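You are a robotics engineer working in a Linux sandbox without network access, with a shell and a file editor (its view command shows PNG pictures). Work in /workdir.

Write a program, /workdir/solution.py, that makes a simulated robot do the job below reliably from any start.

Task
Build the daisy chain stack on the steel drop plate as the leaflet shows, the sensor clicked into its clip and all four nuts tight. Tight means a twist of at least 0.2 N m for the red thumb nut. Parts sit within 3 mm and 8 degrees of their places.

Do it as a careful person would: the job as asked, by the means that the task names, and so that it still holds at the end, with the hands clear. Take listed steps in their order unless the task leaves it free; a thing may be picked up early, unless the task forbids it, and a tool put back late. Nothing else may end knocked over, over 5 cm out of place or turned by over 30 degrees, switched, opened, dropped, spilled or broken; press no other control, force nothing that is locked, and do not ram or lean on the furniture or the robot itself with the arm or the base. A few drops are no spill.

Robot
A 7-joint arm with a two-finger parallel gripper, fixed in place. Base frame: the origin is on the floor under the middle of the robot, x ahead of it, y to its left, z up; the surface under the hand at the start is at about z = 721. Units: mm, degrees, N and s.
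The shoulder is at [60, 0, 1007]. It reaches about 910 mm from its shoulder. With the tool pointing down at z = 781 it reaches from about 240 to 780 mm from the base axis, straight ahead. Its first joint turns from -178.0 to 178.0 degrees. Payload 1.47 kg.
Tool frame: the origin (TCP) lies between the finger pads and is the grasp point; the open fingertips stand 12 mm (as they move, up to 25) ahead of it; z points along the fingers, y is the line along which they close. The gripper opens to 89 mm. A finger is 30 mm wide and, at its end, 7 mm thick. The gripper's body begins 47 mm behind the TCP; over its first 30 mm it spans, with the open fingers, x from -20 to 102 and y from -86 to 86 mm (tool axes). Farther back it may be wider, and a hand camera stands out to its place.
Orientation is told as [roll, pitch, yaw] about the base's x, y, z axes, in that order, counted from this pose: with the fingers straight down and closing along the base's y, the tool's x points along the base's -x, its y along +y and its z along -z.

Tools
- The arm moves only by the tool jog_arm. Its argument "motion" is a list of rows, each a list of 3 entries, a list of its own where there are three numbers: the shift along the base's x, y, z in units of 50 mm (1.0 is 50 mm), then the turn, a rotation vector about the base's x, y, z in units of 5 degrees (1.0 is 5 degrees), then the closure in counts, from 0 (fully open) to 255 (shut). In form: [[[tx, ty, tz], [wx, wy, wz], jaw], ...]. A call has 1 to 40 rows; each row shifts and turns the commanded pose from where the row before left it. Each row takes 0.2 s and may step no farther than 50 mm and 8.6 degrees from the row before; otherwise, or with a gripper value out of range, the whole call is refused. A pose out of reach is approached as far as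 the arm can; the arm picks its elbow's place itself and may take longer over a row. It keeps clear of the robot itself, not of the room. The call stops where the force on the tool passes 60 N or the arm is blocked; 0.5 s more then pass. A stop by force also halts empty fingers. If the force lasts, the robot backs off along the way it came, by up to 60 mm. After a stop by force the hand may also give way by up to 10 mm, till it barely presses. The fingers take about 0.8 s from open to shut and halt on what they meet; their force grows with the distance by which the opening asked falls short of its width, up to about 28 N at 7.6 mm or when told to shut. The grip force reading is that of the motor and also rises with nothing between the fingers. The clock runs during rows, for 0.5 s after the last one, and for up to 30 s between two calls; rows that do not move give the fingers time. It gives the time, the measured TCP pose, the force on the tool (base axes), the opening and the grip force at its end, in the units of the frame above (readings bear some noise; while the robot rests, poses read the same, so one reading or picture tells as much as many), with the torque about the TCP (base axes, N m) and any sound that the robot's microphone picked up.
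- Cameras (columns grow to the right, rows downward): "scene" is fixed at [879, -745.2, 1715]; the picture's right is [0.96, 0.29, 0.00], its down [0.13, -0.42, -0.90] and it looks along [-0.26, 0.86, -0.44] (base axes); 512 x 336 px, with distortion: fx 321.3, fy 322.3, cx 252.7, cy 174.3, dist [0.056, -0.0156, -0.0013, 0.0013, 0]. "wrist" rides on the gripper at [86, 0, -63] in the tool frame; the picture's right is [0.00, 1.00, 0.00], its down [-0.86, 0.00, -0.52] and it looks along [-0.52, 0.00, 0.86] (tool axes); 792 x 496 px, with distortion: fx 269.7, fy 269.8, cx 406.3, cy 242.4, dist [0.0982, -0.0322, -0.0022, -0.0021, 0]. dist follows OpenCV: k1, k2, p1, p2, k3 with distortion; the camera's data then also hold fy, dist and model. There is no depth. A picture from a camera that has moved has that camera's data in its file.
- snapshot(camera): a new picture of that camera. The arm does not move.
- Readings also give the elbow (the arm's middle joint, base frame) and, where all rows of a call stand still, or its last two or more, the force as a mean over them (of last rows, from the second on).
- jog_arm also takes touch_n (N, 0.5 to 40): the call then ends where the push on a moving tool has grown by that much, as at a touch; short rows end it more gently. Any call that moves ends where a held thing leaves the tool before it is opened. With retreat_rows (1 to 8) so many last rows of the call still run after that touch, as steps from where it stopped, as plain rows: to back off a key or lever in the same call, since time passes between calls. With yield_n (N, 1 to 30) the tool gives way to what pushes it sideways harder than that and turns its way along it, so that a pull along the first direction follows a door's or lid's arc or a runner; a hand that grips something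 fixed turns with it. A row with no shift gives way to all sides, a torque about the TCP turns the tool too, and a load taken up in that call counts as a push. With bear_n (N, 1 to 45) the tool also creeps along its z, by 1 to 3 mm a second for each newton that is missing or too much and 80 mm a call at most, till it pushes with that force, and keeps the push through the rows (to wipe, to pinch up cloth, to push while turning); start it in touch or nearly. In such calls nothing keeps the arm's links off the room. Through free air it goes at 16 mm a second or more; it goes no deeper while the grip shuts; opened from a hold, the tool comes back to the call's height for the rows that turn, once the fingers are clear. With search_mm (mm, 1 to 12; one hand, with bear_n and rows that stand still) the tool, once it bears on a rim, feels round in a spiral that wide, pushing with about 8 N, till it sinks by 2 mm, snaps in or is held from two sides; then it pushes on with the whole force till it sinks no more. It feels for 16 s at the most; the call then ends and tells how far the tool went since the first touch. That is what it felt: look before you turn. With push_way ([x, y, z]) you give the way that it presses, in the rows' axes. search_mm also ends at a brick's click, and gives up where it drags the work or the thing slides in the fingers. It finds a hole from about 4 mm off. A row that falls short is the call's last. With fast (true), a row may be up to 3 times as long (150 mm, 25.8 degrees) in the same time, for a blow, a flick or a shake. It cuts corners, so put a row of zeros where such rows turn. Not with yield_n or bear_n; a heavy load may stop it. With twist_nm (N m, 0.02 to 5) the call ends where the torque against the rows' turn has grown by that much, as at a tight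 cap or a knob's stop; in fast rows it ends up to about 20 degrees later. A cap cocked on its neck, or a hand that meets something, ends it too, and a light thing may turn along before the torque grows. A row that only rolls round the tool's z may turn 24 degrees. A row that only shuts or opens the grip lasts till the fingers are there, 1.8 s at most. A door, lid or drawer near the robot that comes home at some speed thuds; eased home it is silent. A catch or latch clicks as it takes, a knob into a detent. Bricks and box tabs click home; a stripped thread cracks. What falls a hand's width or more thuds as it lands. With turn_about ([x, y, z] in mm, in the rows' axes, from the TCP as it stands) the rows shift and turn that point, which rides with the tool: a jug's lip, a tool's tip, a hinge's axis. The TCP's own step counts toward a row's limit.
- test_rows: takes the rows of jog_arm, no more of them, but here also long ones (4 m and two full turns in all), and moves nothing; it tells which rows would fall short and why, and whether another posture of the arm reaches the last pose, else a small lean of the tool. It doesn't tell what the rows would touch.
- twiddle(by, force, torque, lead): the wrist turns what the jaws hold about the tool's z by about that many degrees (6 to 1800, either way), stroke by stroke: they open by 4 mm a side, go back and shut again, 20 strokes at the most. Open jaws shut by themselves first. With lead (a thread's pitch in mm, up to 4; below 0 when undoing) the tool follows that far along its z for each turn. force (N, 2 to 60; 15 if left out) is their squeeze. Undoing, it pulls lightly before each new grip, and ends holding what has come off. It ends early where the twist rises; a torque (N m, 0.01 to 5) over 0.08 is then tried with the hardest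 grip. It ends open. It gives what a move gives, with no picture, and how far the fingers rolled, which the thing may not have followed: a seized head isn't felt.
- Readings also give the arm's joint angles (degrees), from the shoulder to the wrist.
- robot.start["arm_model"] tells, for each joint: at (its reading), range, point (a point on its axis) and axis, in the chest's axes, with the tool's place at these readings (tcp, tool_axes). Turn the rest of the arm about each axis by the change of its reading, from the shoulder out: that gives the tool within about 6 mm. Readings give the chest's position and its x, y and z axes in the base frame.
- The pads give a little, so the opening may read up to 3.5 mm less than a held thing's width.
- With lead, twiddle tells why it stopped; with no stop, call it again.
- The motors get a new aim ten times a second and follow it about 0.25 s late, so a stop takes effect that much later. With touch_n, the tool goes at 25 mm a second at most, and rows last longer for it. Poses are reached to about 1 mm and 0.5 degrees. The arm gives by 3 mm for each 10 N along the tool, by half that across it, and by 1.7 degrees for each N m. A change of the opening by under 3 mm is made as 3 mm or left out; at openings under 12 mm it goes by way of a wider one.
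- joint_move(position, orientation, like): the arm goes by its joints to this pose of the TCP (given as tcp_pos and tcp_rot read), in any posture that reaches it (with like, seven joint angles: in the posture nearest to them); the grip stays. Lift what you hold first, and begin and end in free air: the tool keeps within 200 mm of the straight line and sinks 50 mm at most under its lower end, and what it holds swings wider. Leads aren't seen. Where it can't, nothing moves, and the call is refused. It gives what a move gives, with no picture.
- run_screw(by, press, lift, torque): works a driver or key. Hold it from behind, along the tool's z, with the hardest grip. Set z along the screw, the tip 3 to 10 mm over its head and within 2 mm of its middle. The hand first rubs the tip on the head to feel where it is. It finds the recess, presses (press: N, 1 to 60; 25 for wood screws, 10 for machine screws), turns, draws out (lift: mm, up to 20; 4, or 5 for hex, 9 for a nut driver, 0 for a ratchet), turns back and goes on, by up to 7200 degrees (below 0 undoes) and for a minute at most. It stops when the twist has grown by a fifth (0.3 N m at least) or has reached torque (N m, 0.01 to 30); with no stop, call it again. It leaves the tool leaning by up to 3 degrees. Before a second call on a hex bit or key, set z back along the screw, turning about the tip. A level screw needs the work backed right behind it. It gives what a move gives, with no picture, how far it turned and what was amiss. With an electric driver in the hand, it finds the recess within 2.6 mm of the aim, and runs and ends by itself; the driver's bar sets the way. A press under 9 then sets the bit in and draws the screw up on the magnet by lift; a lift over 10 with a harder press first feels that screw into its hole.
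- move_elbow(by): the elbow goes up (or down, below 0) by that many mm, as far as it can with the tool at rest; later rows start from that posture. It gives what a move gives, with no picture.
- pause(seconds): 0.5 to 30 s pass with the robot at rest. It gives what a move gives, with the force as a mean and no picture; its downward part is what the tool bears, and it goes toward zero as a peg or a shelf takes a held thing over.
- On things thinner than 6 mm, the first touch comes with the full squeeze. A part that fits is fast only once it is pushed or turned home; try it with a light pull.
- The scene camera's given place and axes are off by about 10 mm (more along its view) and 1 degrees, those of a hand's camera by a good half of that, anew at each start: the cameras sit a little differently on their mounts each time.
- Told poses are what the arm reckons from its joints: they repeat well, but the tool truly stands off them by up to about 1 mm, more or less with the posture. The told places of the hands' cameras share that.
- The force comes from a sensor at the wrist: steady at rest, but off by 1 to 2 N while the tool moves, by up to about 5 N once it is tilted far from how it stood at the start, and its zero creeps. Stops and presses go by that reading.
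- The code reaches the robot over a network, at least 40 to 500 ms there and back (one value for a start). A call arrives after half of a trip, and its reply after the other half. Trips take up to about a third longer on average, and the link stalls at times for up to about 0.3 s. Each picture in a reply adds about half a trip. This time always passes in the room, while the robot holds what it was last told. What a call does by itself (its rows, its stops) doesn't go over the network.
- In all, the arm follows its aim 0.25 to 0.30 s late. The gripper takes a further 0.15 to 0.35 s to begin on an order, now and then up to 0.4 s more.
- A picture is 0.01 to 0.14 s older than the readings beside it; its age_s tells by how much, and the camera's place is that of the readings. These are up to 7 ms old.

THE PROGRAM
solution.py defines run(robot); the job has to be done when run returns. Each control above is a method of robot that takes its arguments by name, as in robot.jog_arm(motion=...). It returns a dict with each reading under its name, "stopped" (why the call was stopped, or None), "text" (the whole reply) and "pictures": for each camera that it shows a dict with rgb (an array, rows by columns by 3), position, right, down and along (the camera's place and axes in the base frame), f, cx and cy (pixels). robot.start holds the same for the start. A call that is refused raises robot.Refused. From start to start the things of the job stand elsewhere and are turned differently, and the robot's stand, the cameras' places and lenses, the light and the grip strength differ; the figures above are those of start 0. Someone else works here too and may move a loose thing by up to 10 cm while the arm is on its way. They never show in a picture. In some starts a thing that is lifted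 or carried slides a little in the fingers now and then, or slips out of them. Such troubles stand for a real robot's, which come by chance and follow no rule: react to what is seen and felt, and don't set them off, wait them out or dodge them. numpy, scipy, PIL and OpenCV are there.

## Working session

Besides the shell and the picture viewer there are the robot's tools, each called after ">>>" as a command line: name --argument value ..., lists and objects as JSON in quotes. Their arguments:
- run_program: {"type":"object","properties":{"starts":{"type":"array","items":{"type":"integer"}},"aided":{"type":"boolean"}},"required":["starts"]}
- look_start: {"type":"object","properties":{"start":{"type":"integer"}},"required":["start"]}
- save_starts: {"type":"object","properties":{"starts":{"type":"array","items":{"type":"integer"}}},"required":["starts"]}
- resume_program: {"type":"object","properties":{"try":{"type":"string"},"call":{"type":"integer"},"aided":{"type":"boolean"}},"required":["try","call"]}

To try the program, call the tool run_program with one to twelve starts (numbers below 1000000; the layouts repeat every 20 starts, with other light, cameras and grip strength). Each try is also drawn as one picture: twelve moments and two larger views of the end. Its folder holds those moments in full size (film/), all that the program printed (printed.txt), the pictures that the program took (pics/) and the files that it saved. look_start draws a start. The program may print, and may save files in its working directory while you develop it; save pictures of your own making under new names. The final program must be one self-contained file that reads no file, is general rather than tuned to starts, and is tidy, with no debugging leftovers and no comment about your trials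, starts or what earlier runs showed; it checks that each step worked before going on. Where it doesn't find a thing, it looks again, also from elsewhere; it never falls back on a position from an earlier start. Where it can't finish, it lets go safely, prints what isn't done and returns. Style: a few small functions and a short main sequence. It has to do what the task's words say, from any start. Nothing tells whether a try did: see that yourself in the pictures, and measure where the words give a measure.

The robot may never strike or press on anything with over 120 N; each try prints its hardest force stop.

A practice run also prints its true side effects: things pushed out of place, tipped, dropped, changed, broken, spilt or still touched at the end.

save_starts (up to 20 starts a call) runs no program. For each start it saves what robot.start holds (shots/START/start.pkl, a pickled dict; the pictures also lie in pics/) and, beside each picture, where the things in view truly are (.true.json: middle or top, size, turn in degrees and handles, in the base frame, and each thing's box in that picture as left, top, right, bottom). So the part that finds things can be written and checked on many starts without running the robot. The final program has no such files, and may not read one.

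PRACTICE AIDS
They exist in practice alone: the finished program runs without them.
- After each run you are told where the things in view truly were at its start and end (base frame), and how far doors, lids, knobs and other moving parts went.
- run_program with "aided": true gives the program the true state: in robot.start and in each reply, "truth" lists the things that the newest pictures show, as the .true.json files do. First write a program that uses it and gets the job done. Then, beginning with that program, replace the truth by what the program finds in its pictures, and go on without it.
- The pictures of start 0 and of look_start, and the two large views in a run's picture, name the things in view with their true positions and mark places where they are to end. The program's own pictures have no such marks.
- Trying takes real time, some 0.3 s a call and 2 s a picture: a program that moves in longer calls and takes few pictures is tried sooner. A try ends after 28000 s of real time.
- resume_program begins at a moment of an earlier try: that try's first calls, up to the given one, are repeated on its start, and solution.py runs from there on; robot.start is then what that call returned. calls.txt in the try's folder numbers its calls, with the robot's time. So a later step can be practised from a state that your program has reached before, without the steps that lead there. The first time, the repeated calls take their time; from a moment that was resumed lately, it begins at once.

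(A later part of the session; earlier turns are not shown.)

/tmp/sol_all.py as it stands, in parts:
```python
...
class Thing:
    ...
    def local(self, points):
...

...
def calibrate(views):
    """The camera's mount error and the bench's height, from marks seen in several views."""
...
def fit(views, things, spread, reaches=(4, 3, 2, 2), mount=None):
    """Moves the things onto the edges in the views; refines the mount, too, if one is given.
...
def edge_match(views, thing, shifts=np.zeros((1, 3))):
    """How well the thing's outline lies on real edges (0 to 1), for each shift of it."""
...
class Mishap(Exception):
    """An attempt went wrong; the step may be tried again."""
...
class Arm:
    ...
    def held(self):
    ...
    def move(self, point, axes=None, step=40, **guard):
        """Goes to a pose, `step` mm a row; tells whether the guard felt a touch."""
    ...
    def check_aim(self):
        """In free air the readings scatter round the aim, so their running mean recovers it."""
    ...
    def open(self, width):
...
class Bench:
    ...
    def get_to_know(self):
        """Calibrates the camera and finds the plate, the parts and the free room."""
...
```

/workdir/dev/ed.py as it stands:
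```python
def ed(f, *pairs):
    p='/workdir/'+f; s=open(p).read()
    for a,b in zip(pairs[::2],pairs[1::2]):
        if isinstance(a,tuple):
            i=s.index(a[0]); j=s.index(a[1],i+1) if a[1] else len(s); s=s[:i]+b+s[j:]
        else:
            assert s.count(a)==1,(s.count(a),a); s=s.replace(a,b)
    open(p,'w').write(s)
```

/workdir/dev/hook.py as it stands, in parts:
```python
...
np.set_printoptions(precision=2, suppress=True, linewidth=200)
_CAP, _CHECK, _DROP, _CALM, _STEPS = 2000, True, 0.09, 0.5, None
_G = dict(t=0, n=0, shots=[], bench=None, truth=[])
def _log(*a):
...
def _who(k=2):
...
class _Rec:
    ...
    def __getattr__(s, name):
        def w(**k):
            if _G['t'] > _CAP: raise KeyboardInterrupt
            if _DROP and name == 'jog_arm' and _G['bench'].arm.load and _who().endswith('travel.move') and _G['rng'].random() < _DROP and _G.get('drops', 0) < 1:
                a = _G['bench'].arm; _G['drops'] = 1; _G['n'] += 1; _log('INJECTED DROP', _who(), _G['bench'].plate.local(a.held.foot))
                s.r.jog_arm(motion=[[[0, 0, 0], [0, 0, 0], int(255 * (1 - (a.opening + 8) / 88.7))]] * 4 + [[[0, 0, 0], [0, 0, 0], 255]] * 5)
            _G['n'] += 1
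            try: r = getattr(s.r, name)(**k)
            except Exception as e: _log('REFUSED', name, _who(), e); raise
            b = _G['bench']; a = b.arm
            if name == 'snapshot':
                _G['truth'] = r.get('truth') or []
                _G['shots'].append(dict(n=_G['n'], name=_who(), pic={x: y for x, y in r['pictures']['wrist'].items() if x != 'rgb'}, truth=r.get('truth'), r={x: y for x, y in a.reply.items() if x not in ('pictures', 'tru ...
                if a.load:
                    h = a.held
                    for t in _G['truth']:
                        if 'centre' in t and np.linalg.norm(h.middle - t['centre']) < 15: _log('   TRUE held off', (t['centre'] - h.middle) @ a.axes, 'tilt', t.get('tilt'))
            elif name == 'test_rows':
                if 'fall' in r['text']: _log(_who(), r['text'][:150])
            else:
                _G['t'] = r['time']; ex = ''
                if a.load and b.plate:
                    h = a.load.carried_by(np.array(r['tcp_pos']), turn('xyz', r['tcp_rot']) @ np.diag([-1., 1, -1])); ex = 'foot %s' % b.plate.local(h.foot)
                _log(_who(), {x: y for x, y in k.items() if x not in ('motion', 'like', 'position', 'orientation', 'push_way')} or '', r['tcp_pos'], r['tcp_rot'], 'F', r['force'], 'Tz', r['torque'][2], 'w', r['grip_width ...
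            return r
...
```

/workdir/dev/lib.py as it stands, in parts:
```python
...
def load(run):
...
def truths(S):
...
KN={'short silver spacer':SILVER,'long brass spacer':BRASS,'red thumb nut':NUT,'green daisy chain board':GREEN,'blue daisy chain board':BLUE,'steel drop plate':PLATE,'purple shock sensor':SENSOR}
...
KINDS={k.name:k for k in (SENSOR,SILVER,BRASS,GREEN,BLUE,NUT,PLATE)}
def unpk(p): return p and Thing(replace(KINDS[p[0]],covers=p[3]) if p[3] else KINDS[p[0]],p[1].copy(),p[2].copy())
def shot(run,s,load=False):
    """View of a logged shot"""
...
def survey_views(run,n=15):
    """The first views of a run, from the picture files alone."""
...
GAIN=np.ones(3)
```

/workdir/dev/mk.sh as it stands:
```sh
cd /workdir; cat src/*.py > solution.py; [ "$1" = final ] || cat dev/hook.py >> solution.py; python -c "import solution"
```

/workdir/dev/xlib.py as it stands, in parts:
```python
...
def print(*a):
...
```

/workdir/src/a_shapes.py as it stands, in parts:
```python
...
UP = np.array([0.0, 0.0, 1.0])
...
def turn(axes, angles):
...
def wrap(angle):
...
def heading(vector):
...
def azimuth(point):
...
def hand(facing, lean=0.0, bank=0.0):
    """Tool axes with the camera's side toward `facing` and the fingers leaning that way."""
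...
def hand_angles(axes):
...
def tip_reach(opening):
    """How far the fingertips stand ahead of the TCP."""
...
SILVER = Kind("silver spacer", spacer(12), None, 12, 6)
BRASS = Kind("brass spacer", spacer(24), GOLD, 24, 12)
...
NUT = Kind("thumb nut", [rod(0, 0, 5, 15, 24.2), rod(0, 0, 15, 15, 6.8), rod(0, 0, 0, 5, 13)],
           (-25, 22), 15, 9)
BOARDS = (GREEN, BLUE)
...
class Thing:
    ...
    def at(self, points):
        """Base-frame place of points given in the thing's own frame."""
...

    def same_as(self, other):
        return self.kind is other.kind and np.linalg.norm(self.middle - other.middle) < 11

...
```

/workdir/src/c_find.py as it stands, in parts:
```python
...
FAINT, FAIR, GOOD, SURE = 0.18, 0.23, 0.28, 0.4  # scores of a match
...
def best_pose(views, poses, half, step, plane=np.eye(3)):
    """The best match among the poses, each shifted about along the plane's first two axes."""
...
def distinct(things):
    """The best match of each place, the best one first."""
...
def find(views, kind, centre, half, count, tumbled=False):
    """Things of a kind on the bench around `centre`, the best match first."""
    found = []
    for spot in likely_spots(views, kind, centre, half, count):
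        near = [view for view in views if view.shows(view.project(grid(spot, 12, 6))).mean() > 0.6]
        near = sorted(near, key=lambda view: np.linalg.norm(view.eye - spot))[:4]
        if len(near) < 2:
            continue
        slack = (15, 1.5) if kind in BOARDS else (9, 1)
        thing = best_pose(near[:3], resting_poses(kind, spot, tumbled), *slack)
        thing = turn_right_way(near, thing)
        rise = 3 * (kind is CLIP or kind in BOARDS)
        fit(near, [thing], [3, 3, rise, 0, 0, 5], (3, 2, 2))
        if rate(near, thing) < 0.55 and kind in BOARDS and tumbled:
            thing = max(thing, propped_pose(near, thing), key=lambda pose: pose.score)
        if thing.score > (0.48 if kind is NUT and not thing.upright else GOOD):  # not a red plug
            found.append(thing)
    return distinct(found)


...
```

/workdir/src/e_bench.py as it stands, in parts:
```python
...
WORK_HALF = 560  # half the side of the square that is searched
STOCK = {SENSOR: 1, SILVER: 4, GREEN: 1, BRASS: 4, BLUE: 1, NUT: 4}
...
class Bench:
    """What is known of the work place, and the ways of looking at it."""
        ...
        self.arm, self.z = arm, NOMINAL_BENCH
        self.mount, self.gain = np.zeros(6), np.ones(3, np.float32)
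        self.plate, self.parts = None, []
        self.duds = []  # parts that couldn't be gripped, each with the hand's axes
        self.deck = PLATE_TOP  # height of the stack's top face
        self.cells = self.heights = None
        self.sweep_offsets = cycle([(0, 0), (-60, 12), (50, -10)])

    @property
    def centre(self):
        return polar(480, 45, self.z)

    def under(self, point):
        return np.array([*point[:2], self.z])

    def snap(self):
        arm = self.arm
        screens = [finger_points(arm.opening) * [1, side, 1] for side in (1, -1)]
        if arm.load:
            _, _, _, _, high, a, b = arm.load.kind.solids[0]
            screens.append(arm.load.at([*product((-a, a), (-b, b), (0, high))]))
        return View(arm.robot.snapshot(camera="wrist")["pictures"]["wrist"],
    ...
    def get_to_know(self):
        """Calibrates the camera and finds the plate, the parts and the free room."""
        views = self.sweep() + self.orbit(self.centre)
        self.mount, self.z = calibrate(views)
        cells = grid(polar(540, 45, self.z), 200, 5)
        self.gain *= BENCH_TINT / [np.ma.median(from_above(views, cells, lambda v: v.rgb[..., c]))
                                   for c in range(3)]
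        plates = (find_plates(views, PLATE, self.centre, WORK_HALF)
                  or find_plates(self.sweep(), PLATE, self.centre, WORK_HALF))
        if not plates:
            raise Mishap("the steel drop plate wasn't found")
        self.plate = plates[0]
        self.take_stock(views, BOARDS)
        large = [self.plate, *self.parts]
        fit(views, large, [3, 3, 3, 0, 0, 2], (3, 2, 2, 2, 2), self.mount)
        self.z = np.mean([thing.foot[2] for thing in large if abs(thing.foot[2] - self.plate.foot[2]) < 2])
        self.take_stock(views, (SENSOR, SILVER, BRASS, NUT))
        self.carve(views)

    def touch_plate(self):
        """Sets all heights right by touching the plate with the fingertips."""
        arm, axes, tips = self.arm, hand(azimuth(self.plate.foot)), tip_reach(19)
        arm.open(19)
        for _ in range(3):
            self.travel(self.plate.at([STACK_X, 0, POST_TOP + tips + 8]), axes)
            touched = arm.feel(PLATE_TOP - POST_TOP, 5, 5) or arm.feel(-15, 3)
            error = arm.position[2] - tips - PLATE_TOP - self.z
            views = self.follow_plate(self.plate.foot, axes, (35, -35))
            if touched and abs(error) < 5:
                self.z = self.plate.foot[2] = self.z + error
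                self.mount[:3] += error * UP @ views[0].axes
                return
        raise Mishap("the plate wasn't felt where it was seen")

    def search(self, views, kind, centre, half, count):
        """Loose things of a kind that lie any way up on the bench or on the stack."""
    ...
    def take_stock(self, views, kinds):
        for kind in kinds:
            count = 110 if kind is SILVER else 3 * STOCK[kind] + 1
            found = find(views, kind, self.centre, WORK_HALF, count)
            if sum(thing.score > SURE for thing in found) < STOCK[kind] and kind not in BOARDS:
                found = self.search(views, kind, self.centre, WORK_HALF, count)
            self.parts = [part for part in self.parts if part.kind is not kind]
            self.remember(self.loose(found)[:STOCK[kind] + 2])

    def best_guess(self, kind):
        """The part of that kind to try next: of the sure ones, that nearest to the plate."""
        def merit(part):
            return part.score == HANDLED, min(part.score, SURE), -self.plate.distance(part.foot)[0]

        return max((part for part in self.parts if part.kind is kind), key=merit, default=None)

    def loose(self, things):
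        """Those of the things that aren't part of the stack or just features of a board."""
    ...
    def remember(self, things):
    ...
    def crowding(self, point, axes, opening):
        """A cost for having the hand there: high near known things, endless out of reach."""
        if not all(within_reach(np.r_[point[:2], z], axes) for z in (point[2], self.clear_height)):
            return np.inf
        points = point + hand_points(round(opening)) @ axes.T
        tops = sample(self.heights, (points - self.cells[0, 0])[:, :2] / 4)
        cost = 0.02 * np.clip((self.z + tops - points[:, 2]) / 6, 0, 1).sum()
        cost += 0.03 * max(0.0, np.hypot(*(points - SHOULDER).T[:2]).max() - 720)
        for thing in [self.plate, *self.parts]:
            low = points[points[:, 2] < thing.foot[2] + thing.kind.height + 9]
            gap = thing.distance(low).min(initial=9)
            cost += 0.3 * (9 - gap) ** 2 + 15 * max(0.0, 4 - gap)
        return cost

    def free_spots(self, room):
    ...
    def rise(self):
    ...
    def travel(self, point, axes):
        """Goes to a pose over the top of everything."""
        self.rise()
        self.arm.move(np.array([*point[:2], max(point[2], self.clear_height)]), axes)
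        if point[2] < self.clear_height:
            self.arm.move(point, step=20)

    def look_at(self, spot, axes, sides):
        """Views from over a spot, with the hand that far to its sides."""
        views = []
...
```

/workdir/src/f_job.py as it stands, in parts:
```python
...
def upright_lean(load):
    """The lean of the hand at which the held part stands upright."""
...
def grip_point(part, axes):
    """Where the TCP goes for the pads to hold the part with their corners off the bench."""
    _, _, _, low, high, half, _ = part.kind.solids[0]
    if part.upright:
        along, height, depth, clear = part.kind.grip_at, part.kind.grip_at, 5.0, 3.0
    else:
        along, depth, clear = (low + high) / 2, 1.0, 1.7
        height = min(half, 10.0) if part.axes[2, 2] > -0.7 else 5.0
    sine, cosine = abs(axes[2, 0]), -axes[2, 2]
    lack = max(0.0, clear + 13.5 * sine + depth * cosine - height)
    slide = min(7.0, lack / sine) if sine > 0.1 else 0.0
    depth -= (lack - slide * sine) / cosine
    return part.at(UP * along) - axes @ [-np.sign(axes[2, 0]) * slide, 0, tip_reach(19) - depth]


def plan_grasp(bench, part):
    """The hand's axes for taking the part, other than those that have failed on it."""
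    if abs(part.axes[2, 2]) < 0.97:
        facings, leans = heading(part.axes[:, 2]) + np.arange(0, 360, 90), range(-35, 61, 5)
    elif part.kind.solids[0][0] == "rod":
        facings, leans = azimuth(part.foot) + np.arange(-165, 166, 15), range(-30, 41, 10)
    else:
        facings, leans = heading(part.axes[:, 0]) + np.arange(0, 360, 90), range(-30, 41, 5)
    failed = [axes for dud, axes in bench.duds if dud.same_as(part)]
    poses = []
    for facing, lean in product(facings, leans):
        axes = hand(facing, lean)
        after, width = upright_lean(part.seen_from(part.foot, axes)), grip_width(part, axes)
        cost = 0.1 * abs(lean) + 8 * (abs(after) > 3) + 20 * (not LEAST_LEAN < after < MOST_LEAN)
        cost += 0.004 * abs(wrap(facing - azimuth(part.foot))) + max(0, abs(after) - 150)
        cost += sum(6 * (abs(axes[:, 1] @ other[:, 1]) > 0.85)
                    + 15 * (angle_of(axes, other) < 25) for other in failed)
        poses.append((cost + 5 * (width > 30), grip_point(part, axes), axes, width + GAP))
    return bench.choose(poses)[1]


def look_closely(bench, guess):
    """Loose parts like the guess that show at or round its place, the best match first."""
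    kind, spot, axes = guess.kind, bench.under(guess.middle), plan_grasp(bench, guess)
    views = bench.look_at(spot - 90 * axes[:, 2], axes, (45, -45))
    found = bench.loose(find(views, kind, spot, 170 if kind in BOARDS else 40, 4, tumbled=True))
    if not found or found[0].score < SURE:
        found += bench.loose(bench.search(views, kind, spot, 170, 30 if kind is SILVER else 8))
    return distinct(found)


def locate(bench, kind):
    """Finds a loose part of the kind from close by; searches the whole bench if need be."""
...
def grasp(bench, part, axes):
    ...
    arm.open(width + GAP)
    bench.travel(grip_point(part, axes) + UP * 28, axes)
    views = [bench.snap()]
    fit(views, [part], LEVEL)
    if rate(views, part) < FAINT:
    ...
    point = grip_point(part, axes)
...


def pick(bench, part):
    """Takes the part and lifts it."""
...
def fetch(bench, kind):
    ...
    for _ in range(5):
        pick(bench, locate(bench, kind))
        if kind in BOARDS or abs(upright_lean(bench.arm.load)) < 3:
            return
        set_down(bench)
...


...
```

View /tmp/a.png

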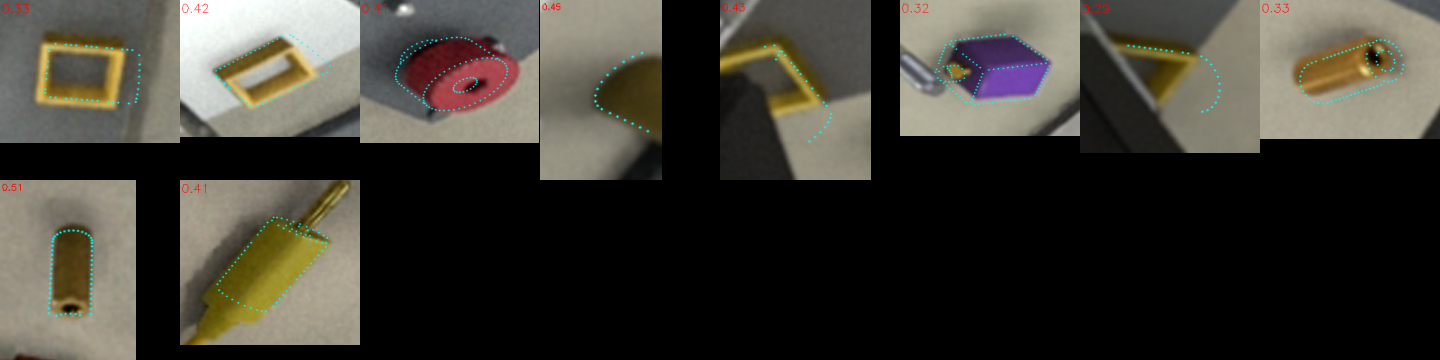

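```bash
cd /workdir && python - <<'E'
exec(open('dev/ed.py').read())
ed('src/a_shapes.py',
'''    def same_as(self''','''    @property
    def up(self):
        """The way in which it is lifted off; only a board can lie propped up."""
        return self.axes[:, 2] if self.kind in BOARDS else UP

    def same_as(self''')
ed('src/c_find.py',
'.mean() > 0.6]','.mean() > 0.7]',
'''        if thing.score > (0.48 if kind is NUT and not thing.upright else GOOD):  # not a red plug
''','''        like_a_plug = kind in (NUT, BRASS) and not thing.upright
        if thing.score > (0.46 if like_a_plug else GOOD):
''')
ed('src/e_bench.py',
('            found = find(views, kind, self.centre, WORK_HALF, count)\n            if','    def best_guess'),
'''            found = self.loose(find(views, kind, self.centre, WORK_HALF, count))
            if sum(thing.score > SURE for thing in found) < STOCK[kind]:
                found = self.search(views, kind, self.centre, WORK_HALF, count)
            self.parts = [part for part in self.parts if part.kind is not kind]
            self.remember(found[:STOCK[kind] + 2])

''',
'''            cost += 0.3 * (9 - gap) ** 2 + 15 * max(0.0, 4 - gap)
        return cost
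''','''            if gap == 0 and thing is self.plate:
                return np.inf
            cost += 0.3 * (9 - gap) ** 2 + 15 * max(0.0, 4 - gap)
        return cost if points[:, 2].min() > self.z - 3 else np.inf
''',
'''        self.rise()
        self.arm.move(np.array([*point[:2], max(point[2], self.clear_height)]), axes)
        if point[2] < self.clear_height:
            self.arm.move(point, step=20)
''','''        self.rise()
        self.arm.move(np.array([*point[:2], max(point[2], self.clear_height)]), axes)
        if point[2] < self.clear_height:
            if self.arm.move(point, step=5, touch_n=8):
                raise Mishap("something is in the hand's way")
            self.arm.check_aim()
''')
ed('src/f_job.py',
'''    if part.upright:
        along, height''','''    if part.upright or part.kind in BOARDS:
        along, height''',
'''    sine, cosine = abs(axes[2, 0]), -axes[2, 2]
''','''    sine, _, cosine = abs(part.up @ axes)
''',
'''    return part.at(UP * along) - axes @ [-np.sign(axes[2, 0]) * slide, 0, tip_reach(19) - depth]''',
'''    slide *= np.sign(part.up @ axes[:, 0])
    return part.at(UP * along) + axes @ [slide, 0, depth - tip_reach(19)]''',
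('    if abs(part.axes[2, 2]) < 0.97:','    failed = [axes'),
'''    frame, facings, leans = part.axes, range(0, 360, 90), range(-30, 41, 5)
    if abs(part.axes[:, 2] @ part.up) < 0.97:
        frame, leans = turn("z", heading(part.axes[:, 2])), range(-35, 61, 5)
    elif part.kind.solids[0][0] == "rod":
        frame = turn("z", azimuth(part.foot))
        facings, leans = range(-165, 166, 15), range(-30, 41, 10)
''',
'''        axes = hand(facing, lean)
        after, width''','''        axes = frame @ hand(facing, lean)
        side = wrap(hand_angles(axes)[0] - azimuth(part.foot))
        after, width''',
'cost += 0.004 * abs(wrap(facing - azimuth(part.foot))) + max','cost += 0.004 * abs(side) + max',
('    found = bench.loose(find(views, kind, spot, 170 if','    return distinct(found)'),
'''    found = bench.search(views, kind, spot, 170 if kind in BOARDS else 40, 4)
    if not found or found[0].score < SURE:
        found += bench.search(views, kind, spot, 200, 40 if kind is SILVER else 8)
''',
'''    bench.travel(grip_point(part, axes) + UP * 28, axes)
    views = [bench.snap()]
''','''    bench.travel(grip_point(part, axes) + part.up * 28, axes)
    views = [bench.snap()]
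    if not part.upright:
        part.foot = best_pose(views, [part], 4, 1).foot
''',
'''        pick(bench, locate(bench, kind))
        if kind in BOARDS or abs(upright_lean(bench.arm.load)) < 3:
''','''        pick(bench, part := locate(bench, kind))
        if part.up[2] > 0.999 if kind in BOARDS else abs(upright_lean(bench.arm.load)) < 3:
''')
E
cat > /tmp/tw.py <<'E'
exec(open('/workdir/dev/lib.py').read())
from multiprocessing import Pool
C=[]
for d in sorted(glob.glob('/workdir/runs/01[68]*')):
    run=os.path.basename(d); S=load(run); i=15;k=0
    while i<len(S)-9:
        if all('locate.sweep' in s['name'] for s in S[i:i+10]):
            if k<3: C.append((run,i))
            i+=10;k+=1
        else: i+=1
def one(c):
    run,i=c; S=load(run); sh=S[i:i+10]
    V=[shot(run,s) for s in sh]; b=Bench(None); b.z=sh[0]['z']; b.plate=unpk(sh[0]['plate'])
    l=[l for l in open(f'/workdir/runs/{run}/log.txt') if l.startswith('%d '%sh[-1]['n']) and 'take_stock' in l][0]
    k=[k for k in KINDS.values() if k.name+':' in l][0]
    T=[u for u in truths(S) if KN.get(u['name']) is k]; t0=time.time()
    b.take_stock(V,[k])
    def lab(f):
        u=min(T,key=lambda u:np.linalg.norm(f.middle-u['centre'])); return 'T%d'%u['tilt'] if np.linalg.norm(f.middle-u['centre'])<8 else 'F'
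    return '%s %d %s %.0fs: '%(run,sh[-1]['n'],k.name,time.time()-t0)+' '.join('%.2f%s'%(f.score,lab(f)) for f in b.parts)
with Pool(4) as p: print('\n'.join(p.map(one,C)))
E
OMP_NUM_THREADS=1 python /tmp/tw.py; ls runs | grep -E "^01[568]" | OMP_NUM_THREADS=1 xargs -P4 -n7 python dev/survey.py | cut -c4-
```

```text
016_start39 331 green board 9s: 0.66T0
016_start46 495 blue board 31s: 0.58T19
016_start46 524 blue board 31s: 0.64T19
016_start46 553 blue board 35s: 0.64T19
016_start48 348 silver spacer 44s: 0.32T90 0.31F 0.28F
016_start48 401 silver spacer 36s: 0.36F 0.33T90 0.32F 0.30F 0.28F 0.28F
016_start64 137 sensor 4s: 0.62T0
016_start64 369 green board 15s: 0.59T7
016_start64 398 green board 16s: 0.55T7
016_start70 519 blue board 8s: 0.70T0
016_start70 896 thumb nut 11s: 0.54T90
_start44 0.56 sen 59 sil 60,58,56,54 gre 62 bra 68,67,66,66 blu 70 thu 74,74,73,70 63s 394MB
_start53 0.50 sen 57 sil 60,54,54,52 gre 68 bra 68,67,66,64 blu 75 thu 73,73,72,71 67s 410MB
_start114 0.55 sen 54 sil 55,53,52,47 gre 61 bra 67,66,65,60 blu 70 thu 75,70,66,58 73s 387MB
_start48 0.50 sen 48 sil 51,44,41,33(3),29F gre 67(3) bra 62,57,53(3),52 blu 70(5) thu 70(3),67,64,58(3) 116s 387MB
_start45 0.56 sen 53 sil 63,55,55,50 gre 72 bra 70,69,69,66 blu 73 thu 75,74,72,71 62s 409MB
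_start32 0.59 sen 56 sil 58,51,49,47 gre 65 bra 71,70,66,64 blu 75 thu 76,74,73,69 63s 391MB
_start55 0.57 sen 56 sil 56,53,52,50,29F gre 65 bra 69,65,64,61 blu 75 thu 75,74,73,68 69s 410MB
_start49 0.55 sen 53 sil 58,56,53,50 gre 71 bra 68,66,65,64 blu 73 thu 75,74,73,70 71s 414MB
_start50 0.54 sen 59 sil 56,52,51,48 gre 70 bra 68,67,66,65 blu 69 thu 73,73,73,72 72s 409MB
_start33 0.51 sen 54 sil 58,56,54,53 gre 71 bra 68,68,64,61 blu 75 thu 74,73,72,72 61s 393MB
_start56 0.55 sen 54 sil 58,57,56,53 gre 65 bra 69,67,67,65 blu 69 thu 75,74,71,71 67s 410MB
_start51 0.58 sen 58 sil 65,62,53,51 gre 69 bra 70,70,67,66 blu 74 thu 76,76,74,71 70s 414MB
_start35 0.54 sen 50 sil 53,51,50,49 gre 52 bra 64,63,62,61 blu 72 thu 70,66,66,63 65s 415MB
_start38 0.58 sen 60 sil 65,58,55,50 gre 66 bra 67,67,66,65 blu 68 thu 74,72,71,69 67s 409MB
_start57 0.55 sen 58 sil 57,57,51,46 gre 69 bra 68,68,68,65 blu 75 thu 75,75,72,72 71s 410MB
_start60 0.53 sen 51 sil 56,53,51,41 gre 66 bra 66,62,62,58 blu 67 thu 73,72,69,63 57s 414MB
_start39 0.53 sen 54 sil 57,51,51,48 gre 63 bra 67,66,66,65 blu 71 thu 74,73,72,71 63s 409MB
_start36 0.54 sen 54 sil 61,61,53,49 gre 66 bra 67,66,66,65 blu 71 thu 74,74,73,71 67s 415MB
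_start58 0.57 sen 60 sil 62,56,53,53 gre 68 bra 68,68,67,66 blu 67 thu 74,73,72,69 68s 410MB
_start64 0.57 sen 59 sil 62,59,57,52 gre 66 bra 69,69,66,64 blu 71 thu 74,74,70,67 55s 414MB
_start37 0.56 sen 56 sil 56,55,53,48 gre 68 bra 70,69,68,67 blu 74 thu 75,74,73,72 65s 415MB
_start46 0.53 sen 60 sil 58,56,53,47 gre 72 bra 69,65,64,61 blu 71 thu 75,75,73,72 68s 409MB
_start61 0.53 sen 56 sil 54,50,49,46 gre 67 bra 68,68,65,64 blu 71 thu 76,74,73,70 67s 410MB
_start70 0.54 sen 57 sil 53,51,51,44 gre 69 bra 65,64,63,63 blu 68 thu 73,73,73,71 64s 414MB
_start43 0.57 sen 59 sil 65,59,59,56 gre 67 bra 68,68,66,66 blu 75 thu 76,73,73,72 58s 415MB
_start47 0.57 sen 50 sil 57,56,56,48 gre 61 bra 67,65,64,63 blu 69 thu 74,74,73,68 69s 409MB
_start62 0.54 sen 56 sil 63,56,56,56 gre 72 bra 68,68,67,66 blu 75 thu 75,74,73,72 57s 410MB
_start52 0.59 sen 54 sil 57,52,47,45 gre 64 bra 68,67,66,61 blu 74 thu 74,73,71,70 42s 414MB
```

```bash
cd /workdir && grep -h "get_to_know z\|touch_plate z" runs/016_start48/log.txt; python - <<'E'
exec(open('/workdir/dev/lib.py').read())
for run in ('016_start48','016_start60','015_start35'):
    GAIN[:]=1; V=survey_views(run); b=Bench(None); b.gain=GAIN
    b.sweep=lambda:V[:10]; b.orbit=lambda s:V[10:]
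    _c=crossings; last=[]
    def crossings(*a):
        r=_c(*a); last[:]=[a[1],r]; return r
    m,z=calibrate(V); crossings=_c
    miss=last[1][0]; print(run,'sift',m,z,len(miss),(abs(miss)<1).sum(),np.median(abs(miss)))
    print('  per view', [ '%.1f'%np.median(abs(miss[(last[0]==i).any(1)])) for i in range(15)])
    print('  age',[s['pic'].get('age_s') for s in load(run)[:15]])
    _t=b.take_stock; b.take_stock=lambda v,k:_t(v,[x for x in k if x is not SILVER]); b.carve=lambda v:0
    b.get_to_know(); print('  refined',b.mount,b.z)
    T=truths(load(run)[:15])
    for p in [b.plate]+b.parts[:7]:
        t=min((t for t in T if KN.get(t['name']) is p.kind),key=lambda t:np.linalg.norm(p.middle-t['centre'])); print('   ',p.kind.name[:5],(p.middle-t['centre']).round(1),end='')
    print()
E
```

```text
32 37   > .get_to_know z 714.53 mount [-0.05  4.58  2.38  0.5  -0.29  0.39] gain [1.37 1.3  1.31]
42 85   > .touch_plate z 711.40 mount [-0.03  2.98  5.07  0.5  -0.29  0.39]
016_start48 sift [-0.36  4.39  0.48  0.32 -0.22  0.37] 718.0 819 363 1.3176131698656182
  per view ['1.6', '1.4', '1.0', '1.6', '2.5', '0.2', '0.9', '0.6', '1.5', '0.7', '1.7', '1.8', '3.1', '1.9', '1.1']
  age [0.027, 0.041, 0.047, 0.037, 0.033, 0.037, 0.021, 0.033, 0.032, 0.02, 0.044, 0.018, 0.046, 0.046, 0.024]
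  refined [-0.25  5.19  0.54  0.49 -0.3   0.34] 717.0011854058175
    steel [-1.5 -2.2  4.2]    green [-0.6 -3.   4.4]    blue  [-2.3 -3.8  6.8]    senso [-2.2 -1.5  4. ]    brass [-0.6 -1.3  4. ]    brass [-1.3 -1.2  4. ]    brass [-2.6 -2.7  4. ]    brass [-3.  -1.6  4. ]
016_start60 sift [-2.13  1.88 10.66 -0.1   0.28  0.12] 722.0 950 456 1.035667066099228
  per view ['0.8', '1.1', '0.6', '0.8', '1.6', '1.3', '1.3', '2.3', '1.4', '0.7', '1.8', '0.9', '1.3', '1.0', '0.5']
  age [0.096, 0.115, 0.097, 0.106, 0.118, 0.089, 0.102, 0.106, 0.099, 0.092, 0.102, 0.098, 0.095, 0.102, 0.108]
  refined [-1.76  2.04 10.66 -0.07  0.25  0.11] 720.9796180323552
    steel [-0.4 -0.   0.5]    green [-0.   0.  -0.1]    blue  [-0.7  1.3  0.5]    senso [ 0.3  0.5 -0. ]    brass [ 0.5  0.3 -0. ]    brass [ 0.7  1.1 -0. ]    brass [ 0.4  0.3 -0. ]    brass [-0.1  0.5 -0. ]
015_start35 sift [ 1.79  5.01 -2.1  -0.57  0.26  0.23] 730.0 890 419 1.1880589907254722
  per view ['2.3', '1.1', '1.2', '1.8', '2.5', '0.2', '0.8', '0.6', '1.1', '1.9', '1.7', '1.4', '1.4', '1.2', '0.7']
  age [0.092, 0.097, 0.08, 0.092, 0.104, 0.108, 0.081, 0.094, 0.107, 0.104, 0.091, 0.08, 0.076, 0.076, 0.094]
  refined [ 1.1   4.88 -2.14 -0.6   0.39  0.25] 728.230070943229
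    steel [-0.1 -1.3  0.6]    green [-0.9  0.  -1. ]    blue  [-1.6 -0.5 -1.1]    senso [-1.  -0.5 -0.8]    brass [-0.4 -0.7 -0.8]    brass [-0.4 -0.5 -0.8]    brass [-0.4 -0.7 -0.8]    brass [-0.4 -0.5 -0.8]
```

```bash
cd /workdir && python - <<'E'
exec(open('/workdir/dev/lib.py').read())
run='016_start48'
GAIN[:]=1; V=survey_views(run); b=Bench(None); b.gain=GAIN
b.sweep=lambda:V[:10]; b.orbit=lambda s:V[10:]
_t=b.take_stock; b.take_stock=lambda v,k:_t(v,[x for x in k if x is not SILVER]); b.carve=lambda v:0
b.get_to_know()
L=[b.plate]+[p for p in b.parts if p.kind in BOARDS]
def show(t):
    print(t,b.mount,[round(p.foot[2],1) for p in L],[round(edge_match(V,p)[0],2) for p in L])
show('now'); 
for p in L: print(['%.2f'%edge_match([v],p)[0] for v in V])
for i in range(6):
    fit(V,L,[3,3,3,0,0,2],(3,3,2,2,2),b.mount); show(i)
for p in L: print(['%.2f'%edge_match([v],p)[0] for v in V])
E
```

```text
now [-0.05  4.58  2.37  0.5  -0.29  0.39] [np.float64(714.4), np.float64(714.7), np.float64(717.2)] [np.float64(0.5), np.float64(0.56), np.float64(0.7)]
['0.35', '0.44', '0.54', '0.58', '0.54', '0.00', '0.00', '0.45', '0.35', '0.21', '0.62', '0.58', '0.44', '0.52', '0.58']
['0.70', '0.68', '0.60', '0.59', '0.00', '0.00', '0.00', '0.00', '0.05', '0.66', '0.00', '0.00', '0.04', '0.00', '0.57']
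['0.00', '0.00', '0.05', '0.00', '0.00', '0.00', '0.00', '0.66', '0.71', '0.71', '0.00', '0.00', '0.11', '0.00', '0.00']
0 [-0.06  4.08  3.77  0.53 -0.3   0.37] [np.float64(713.0), np.float64(712.8), np.float64(715.4)] [np.float64(0.51), np.float64(0.57), np.float64(0.7)]
1 [-0.22  3.58  4.63  0.52 -0.29  0.37] [np.float64(712.1), np.float64(711.6), np.float64(714.3)] [np.float64(0.51), np.float64(0.57), np.float64(0.7)]
2 [-0.28  3.34  5.12  0.51 -0.29  0.37] [np.float64(711.7), np.float64(711.0), np.float64(713.7)] [np.float64(0.51), np.float64(0.57), np.float64(0.7)]
3 [-0.31  3.27  5.28  0.51 -0.29  0.37] [np.float64(711.6), np.float64(710.8), np.float64(713.5)] [np.float64(0.51), np.float64(0.57), np.float64(0.7)]
4 [-0.32  3.24  5.34  0.51 -0.29  0.37] [np.float64(711.5), np.float64(710.7), np.float64(713.4)] [np.float64(0.5), np.float64(0.57), np.float64(0.7)]
5 [-0.32  3.24  5.35  0.51 -0.29  0.37] [np.float64(711.5), np.float64(710.7), np.float64(713.4)] [np.float64(0.5), np.float64(0.57), np.float64(0.7)]
['0.43', '0.53', '0.59', '0.59', '0.52', '0.00', '0.00', '0.49', '0.35', '0.20', '0.63', '0.50', '0.42', '0.39', '0.58']
['0.70', '0.68', '0.58', '0.58', '0.00', '0.00', '0.00', '0.00', '0.06', '0.68', '0.00', '0.00', '0.13', '0.00', '0.56']
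['0.00', '0.00', '0.05', '0.00', '0.00', '0.00', '0.00', '0.66', '0.71', '0.72', '0.00', '0.00', '0.16', '0.00', '0.00']
```

```bash
cd /workdir && python - <<'E'
exec(open('dev/ed.py').read())
ed('src/e_bench.py','(3, 2, 2, 2, 2), self.mount)','[3] * 12 + [2] * 8, self.mount)','abs(error) < 5','abs(error) < 8')
ed('dev/hook.py',
"_G['rng'].random() < _DROP and","_G['rng'].random() < _DROP * (4 if _G['bench'].arm.load.kind in BOARDS else 1) and 'touch_n' not in k and",
"_log('INJECTED DROP', _who(), _G['bench'].plate.local(a.held.foot))","_log('INJECTED DROP', a.load.kind.name, _who())",
"s.r.jog_arm(motion=[[[0, 0, 0], [0, 0, 0], int(","s.r.jog_arm(motion=k['motion'][:min(28, _G['rng'].integers(len(k['motion']) + 1))] + [[[0, 0, 0], [0, 0, 0], int(",
"2000, True, 0.09, 0.5, None","1800, True, 0.12, 0, range(11)")
E
sh dev/mk.sh
```

```text
(no output)
```

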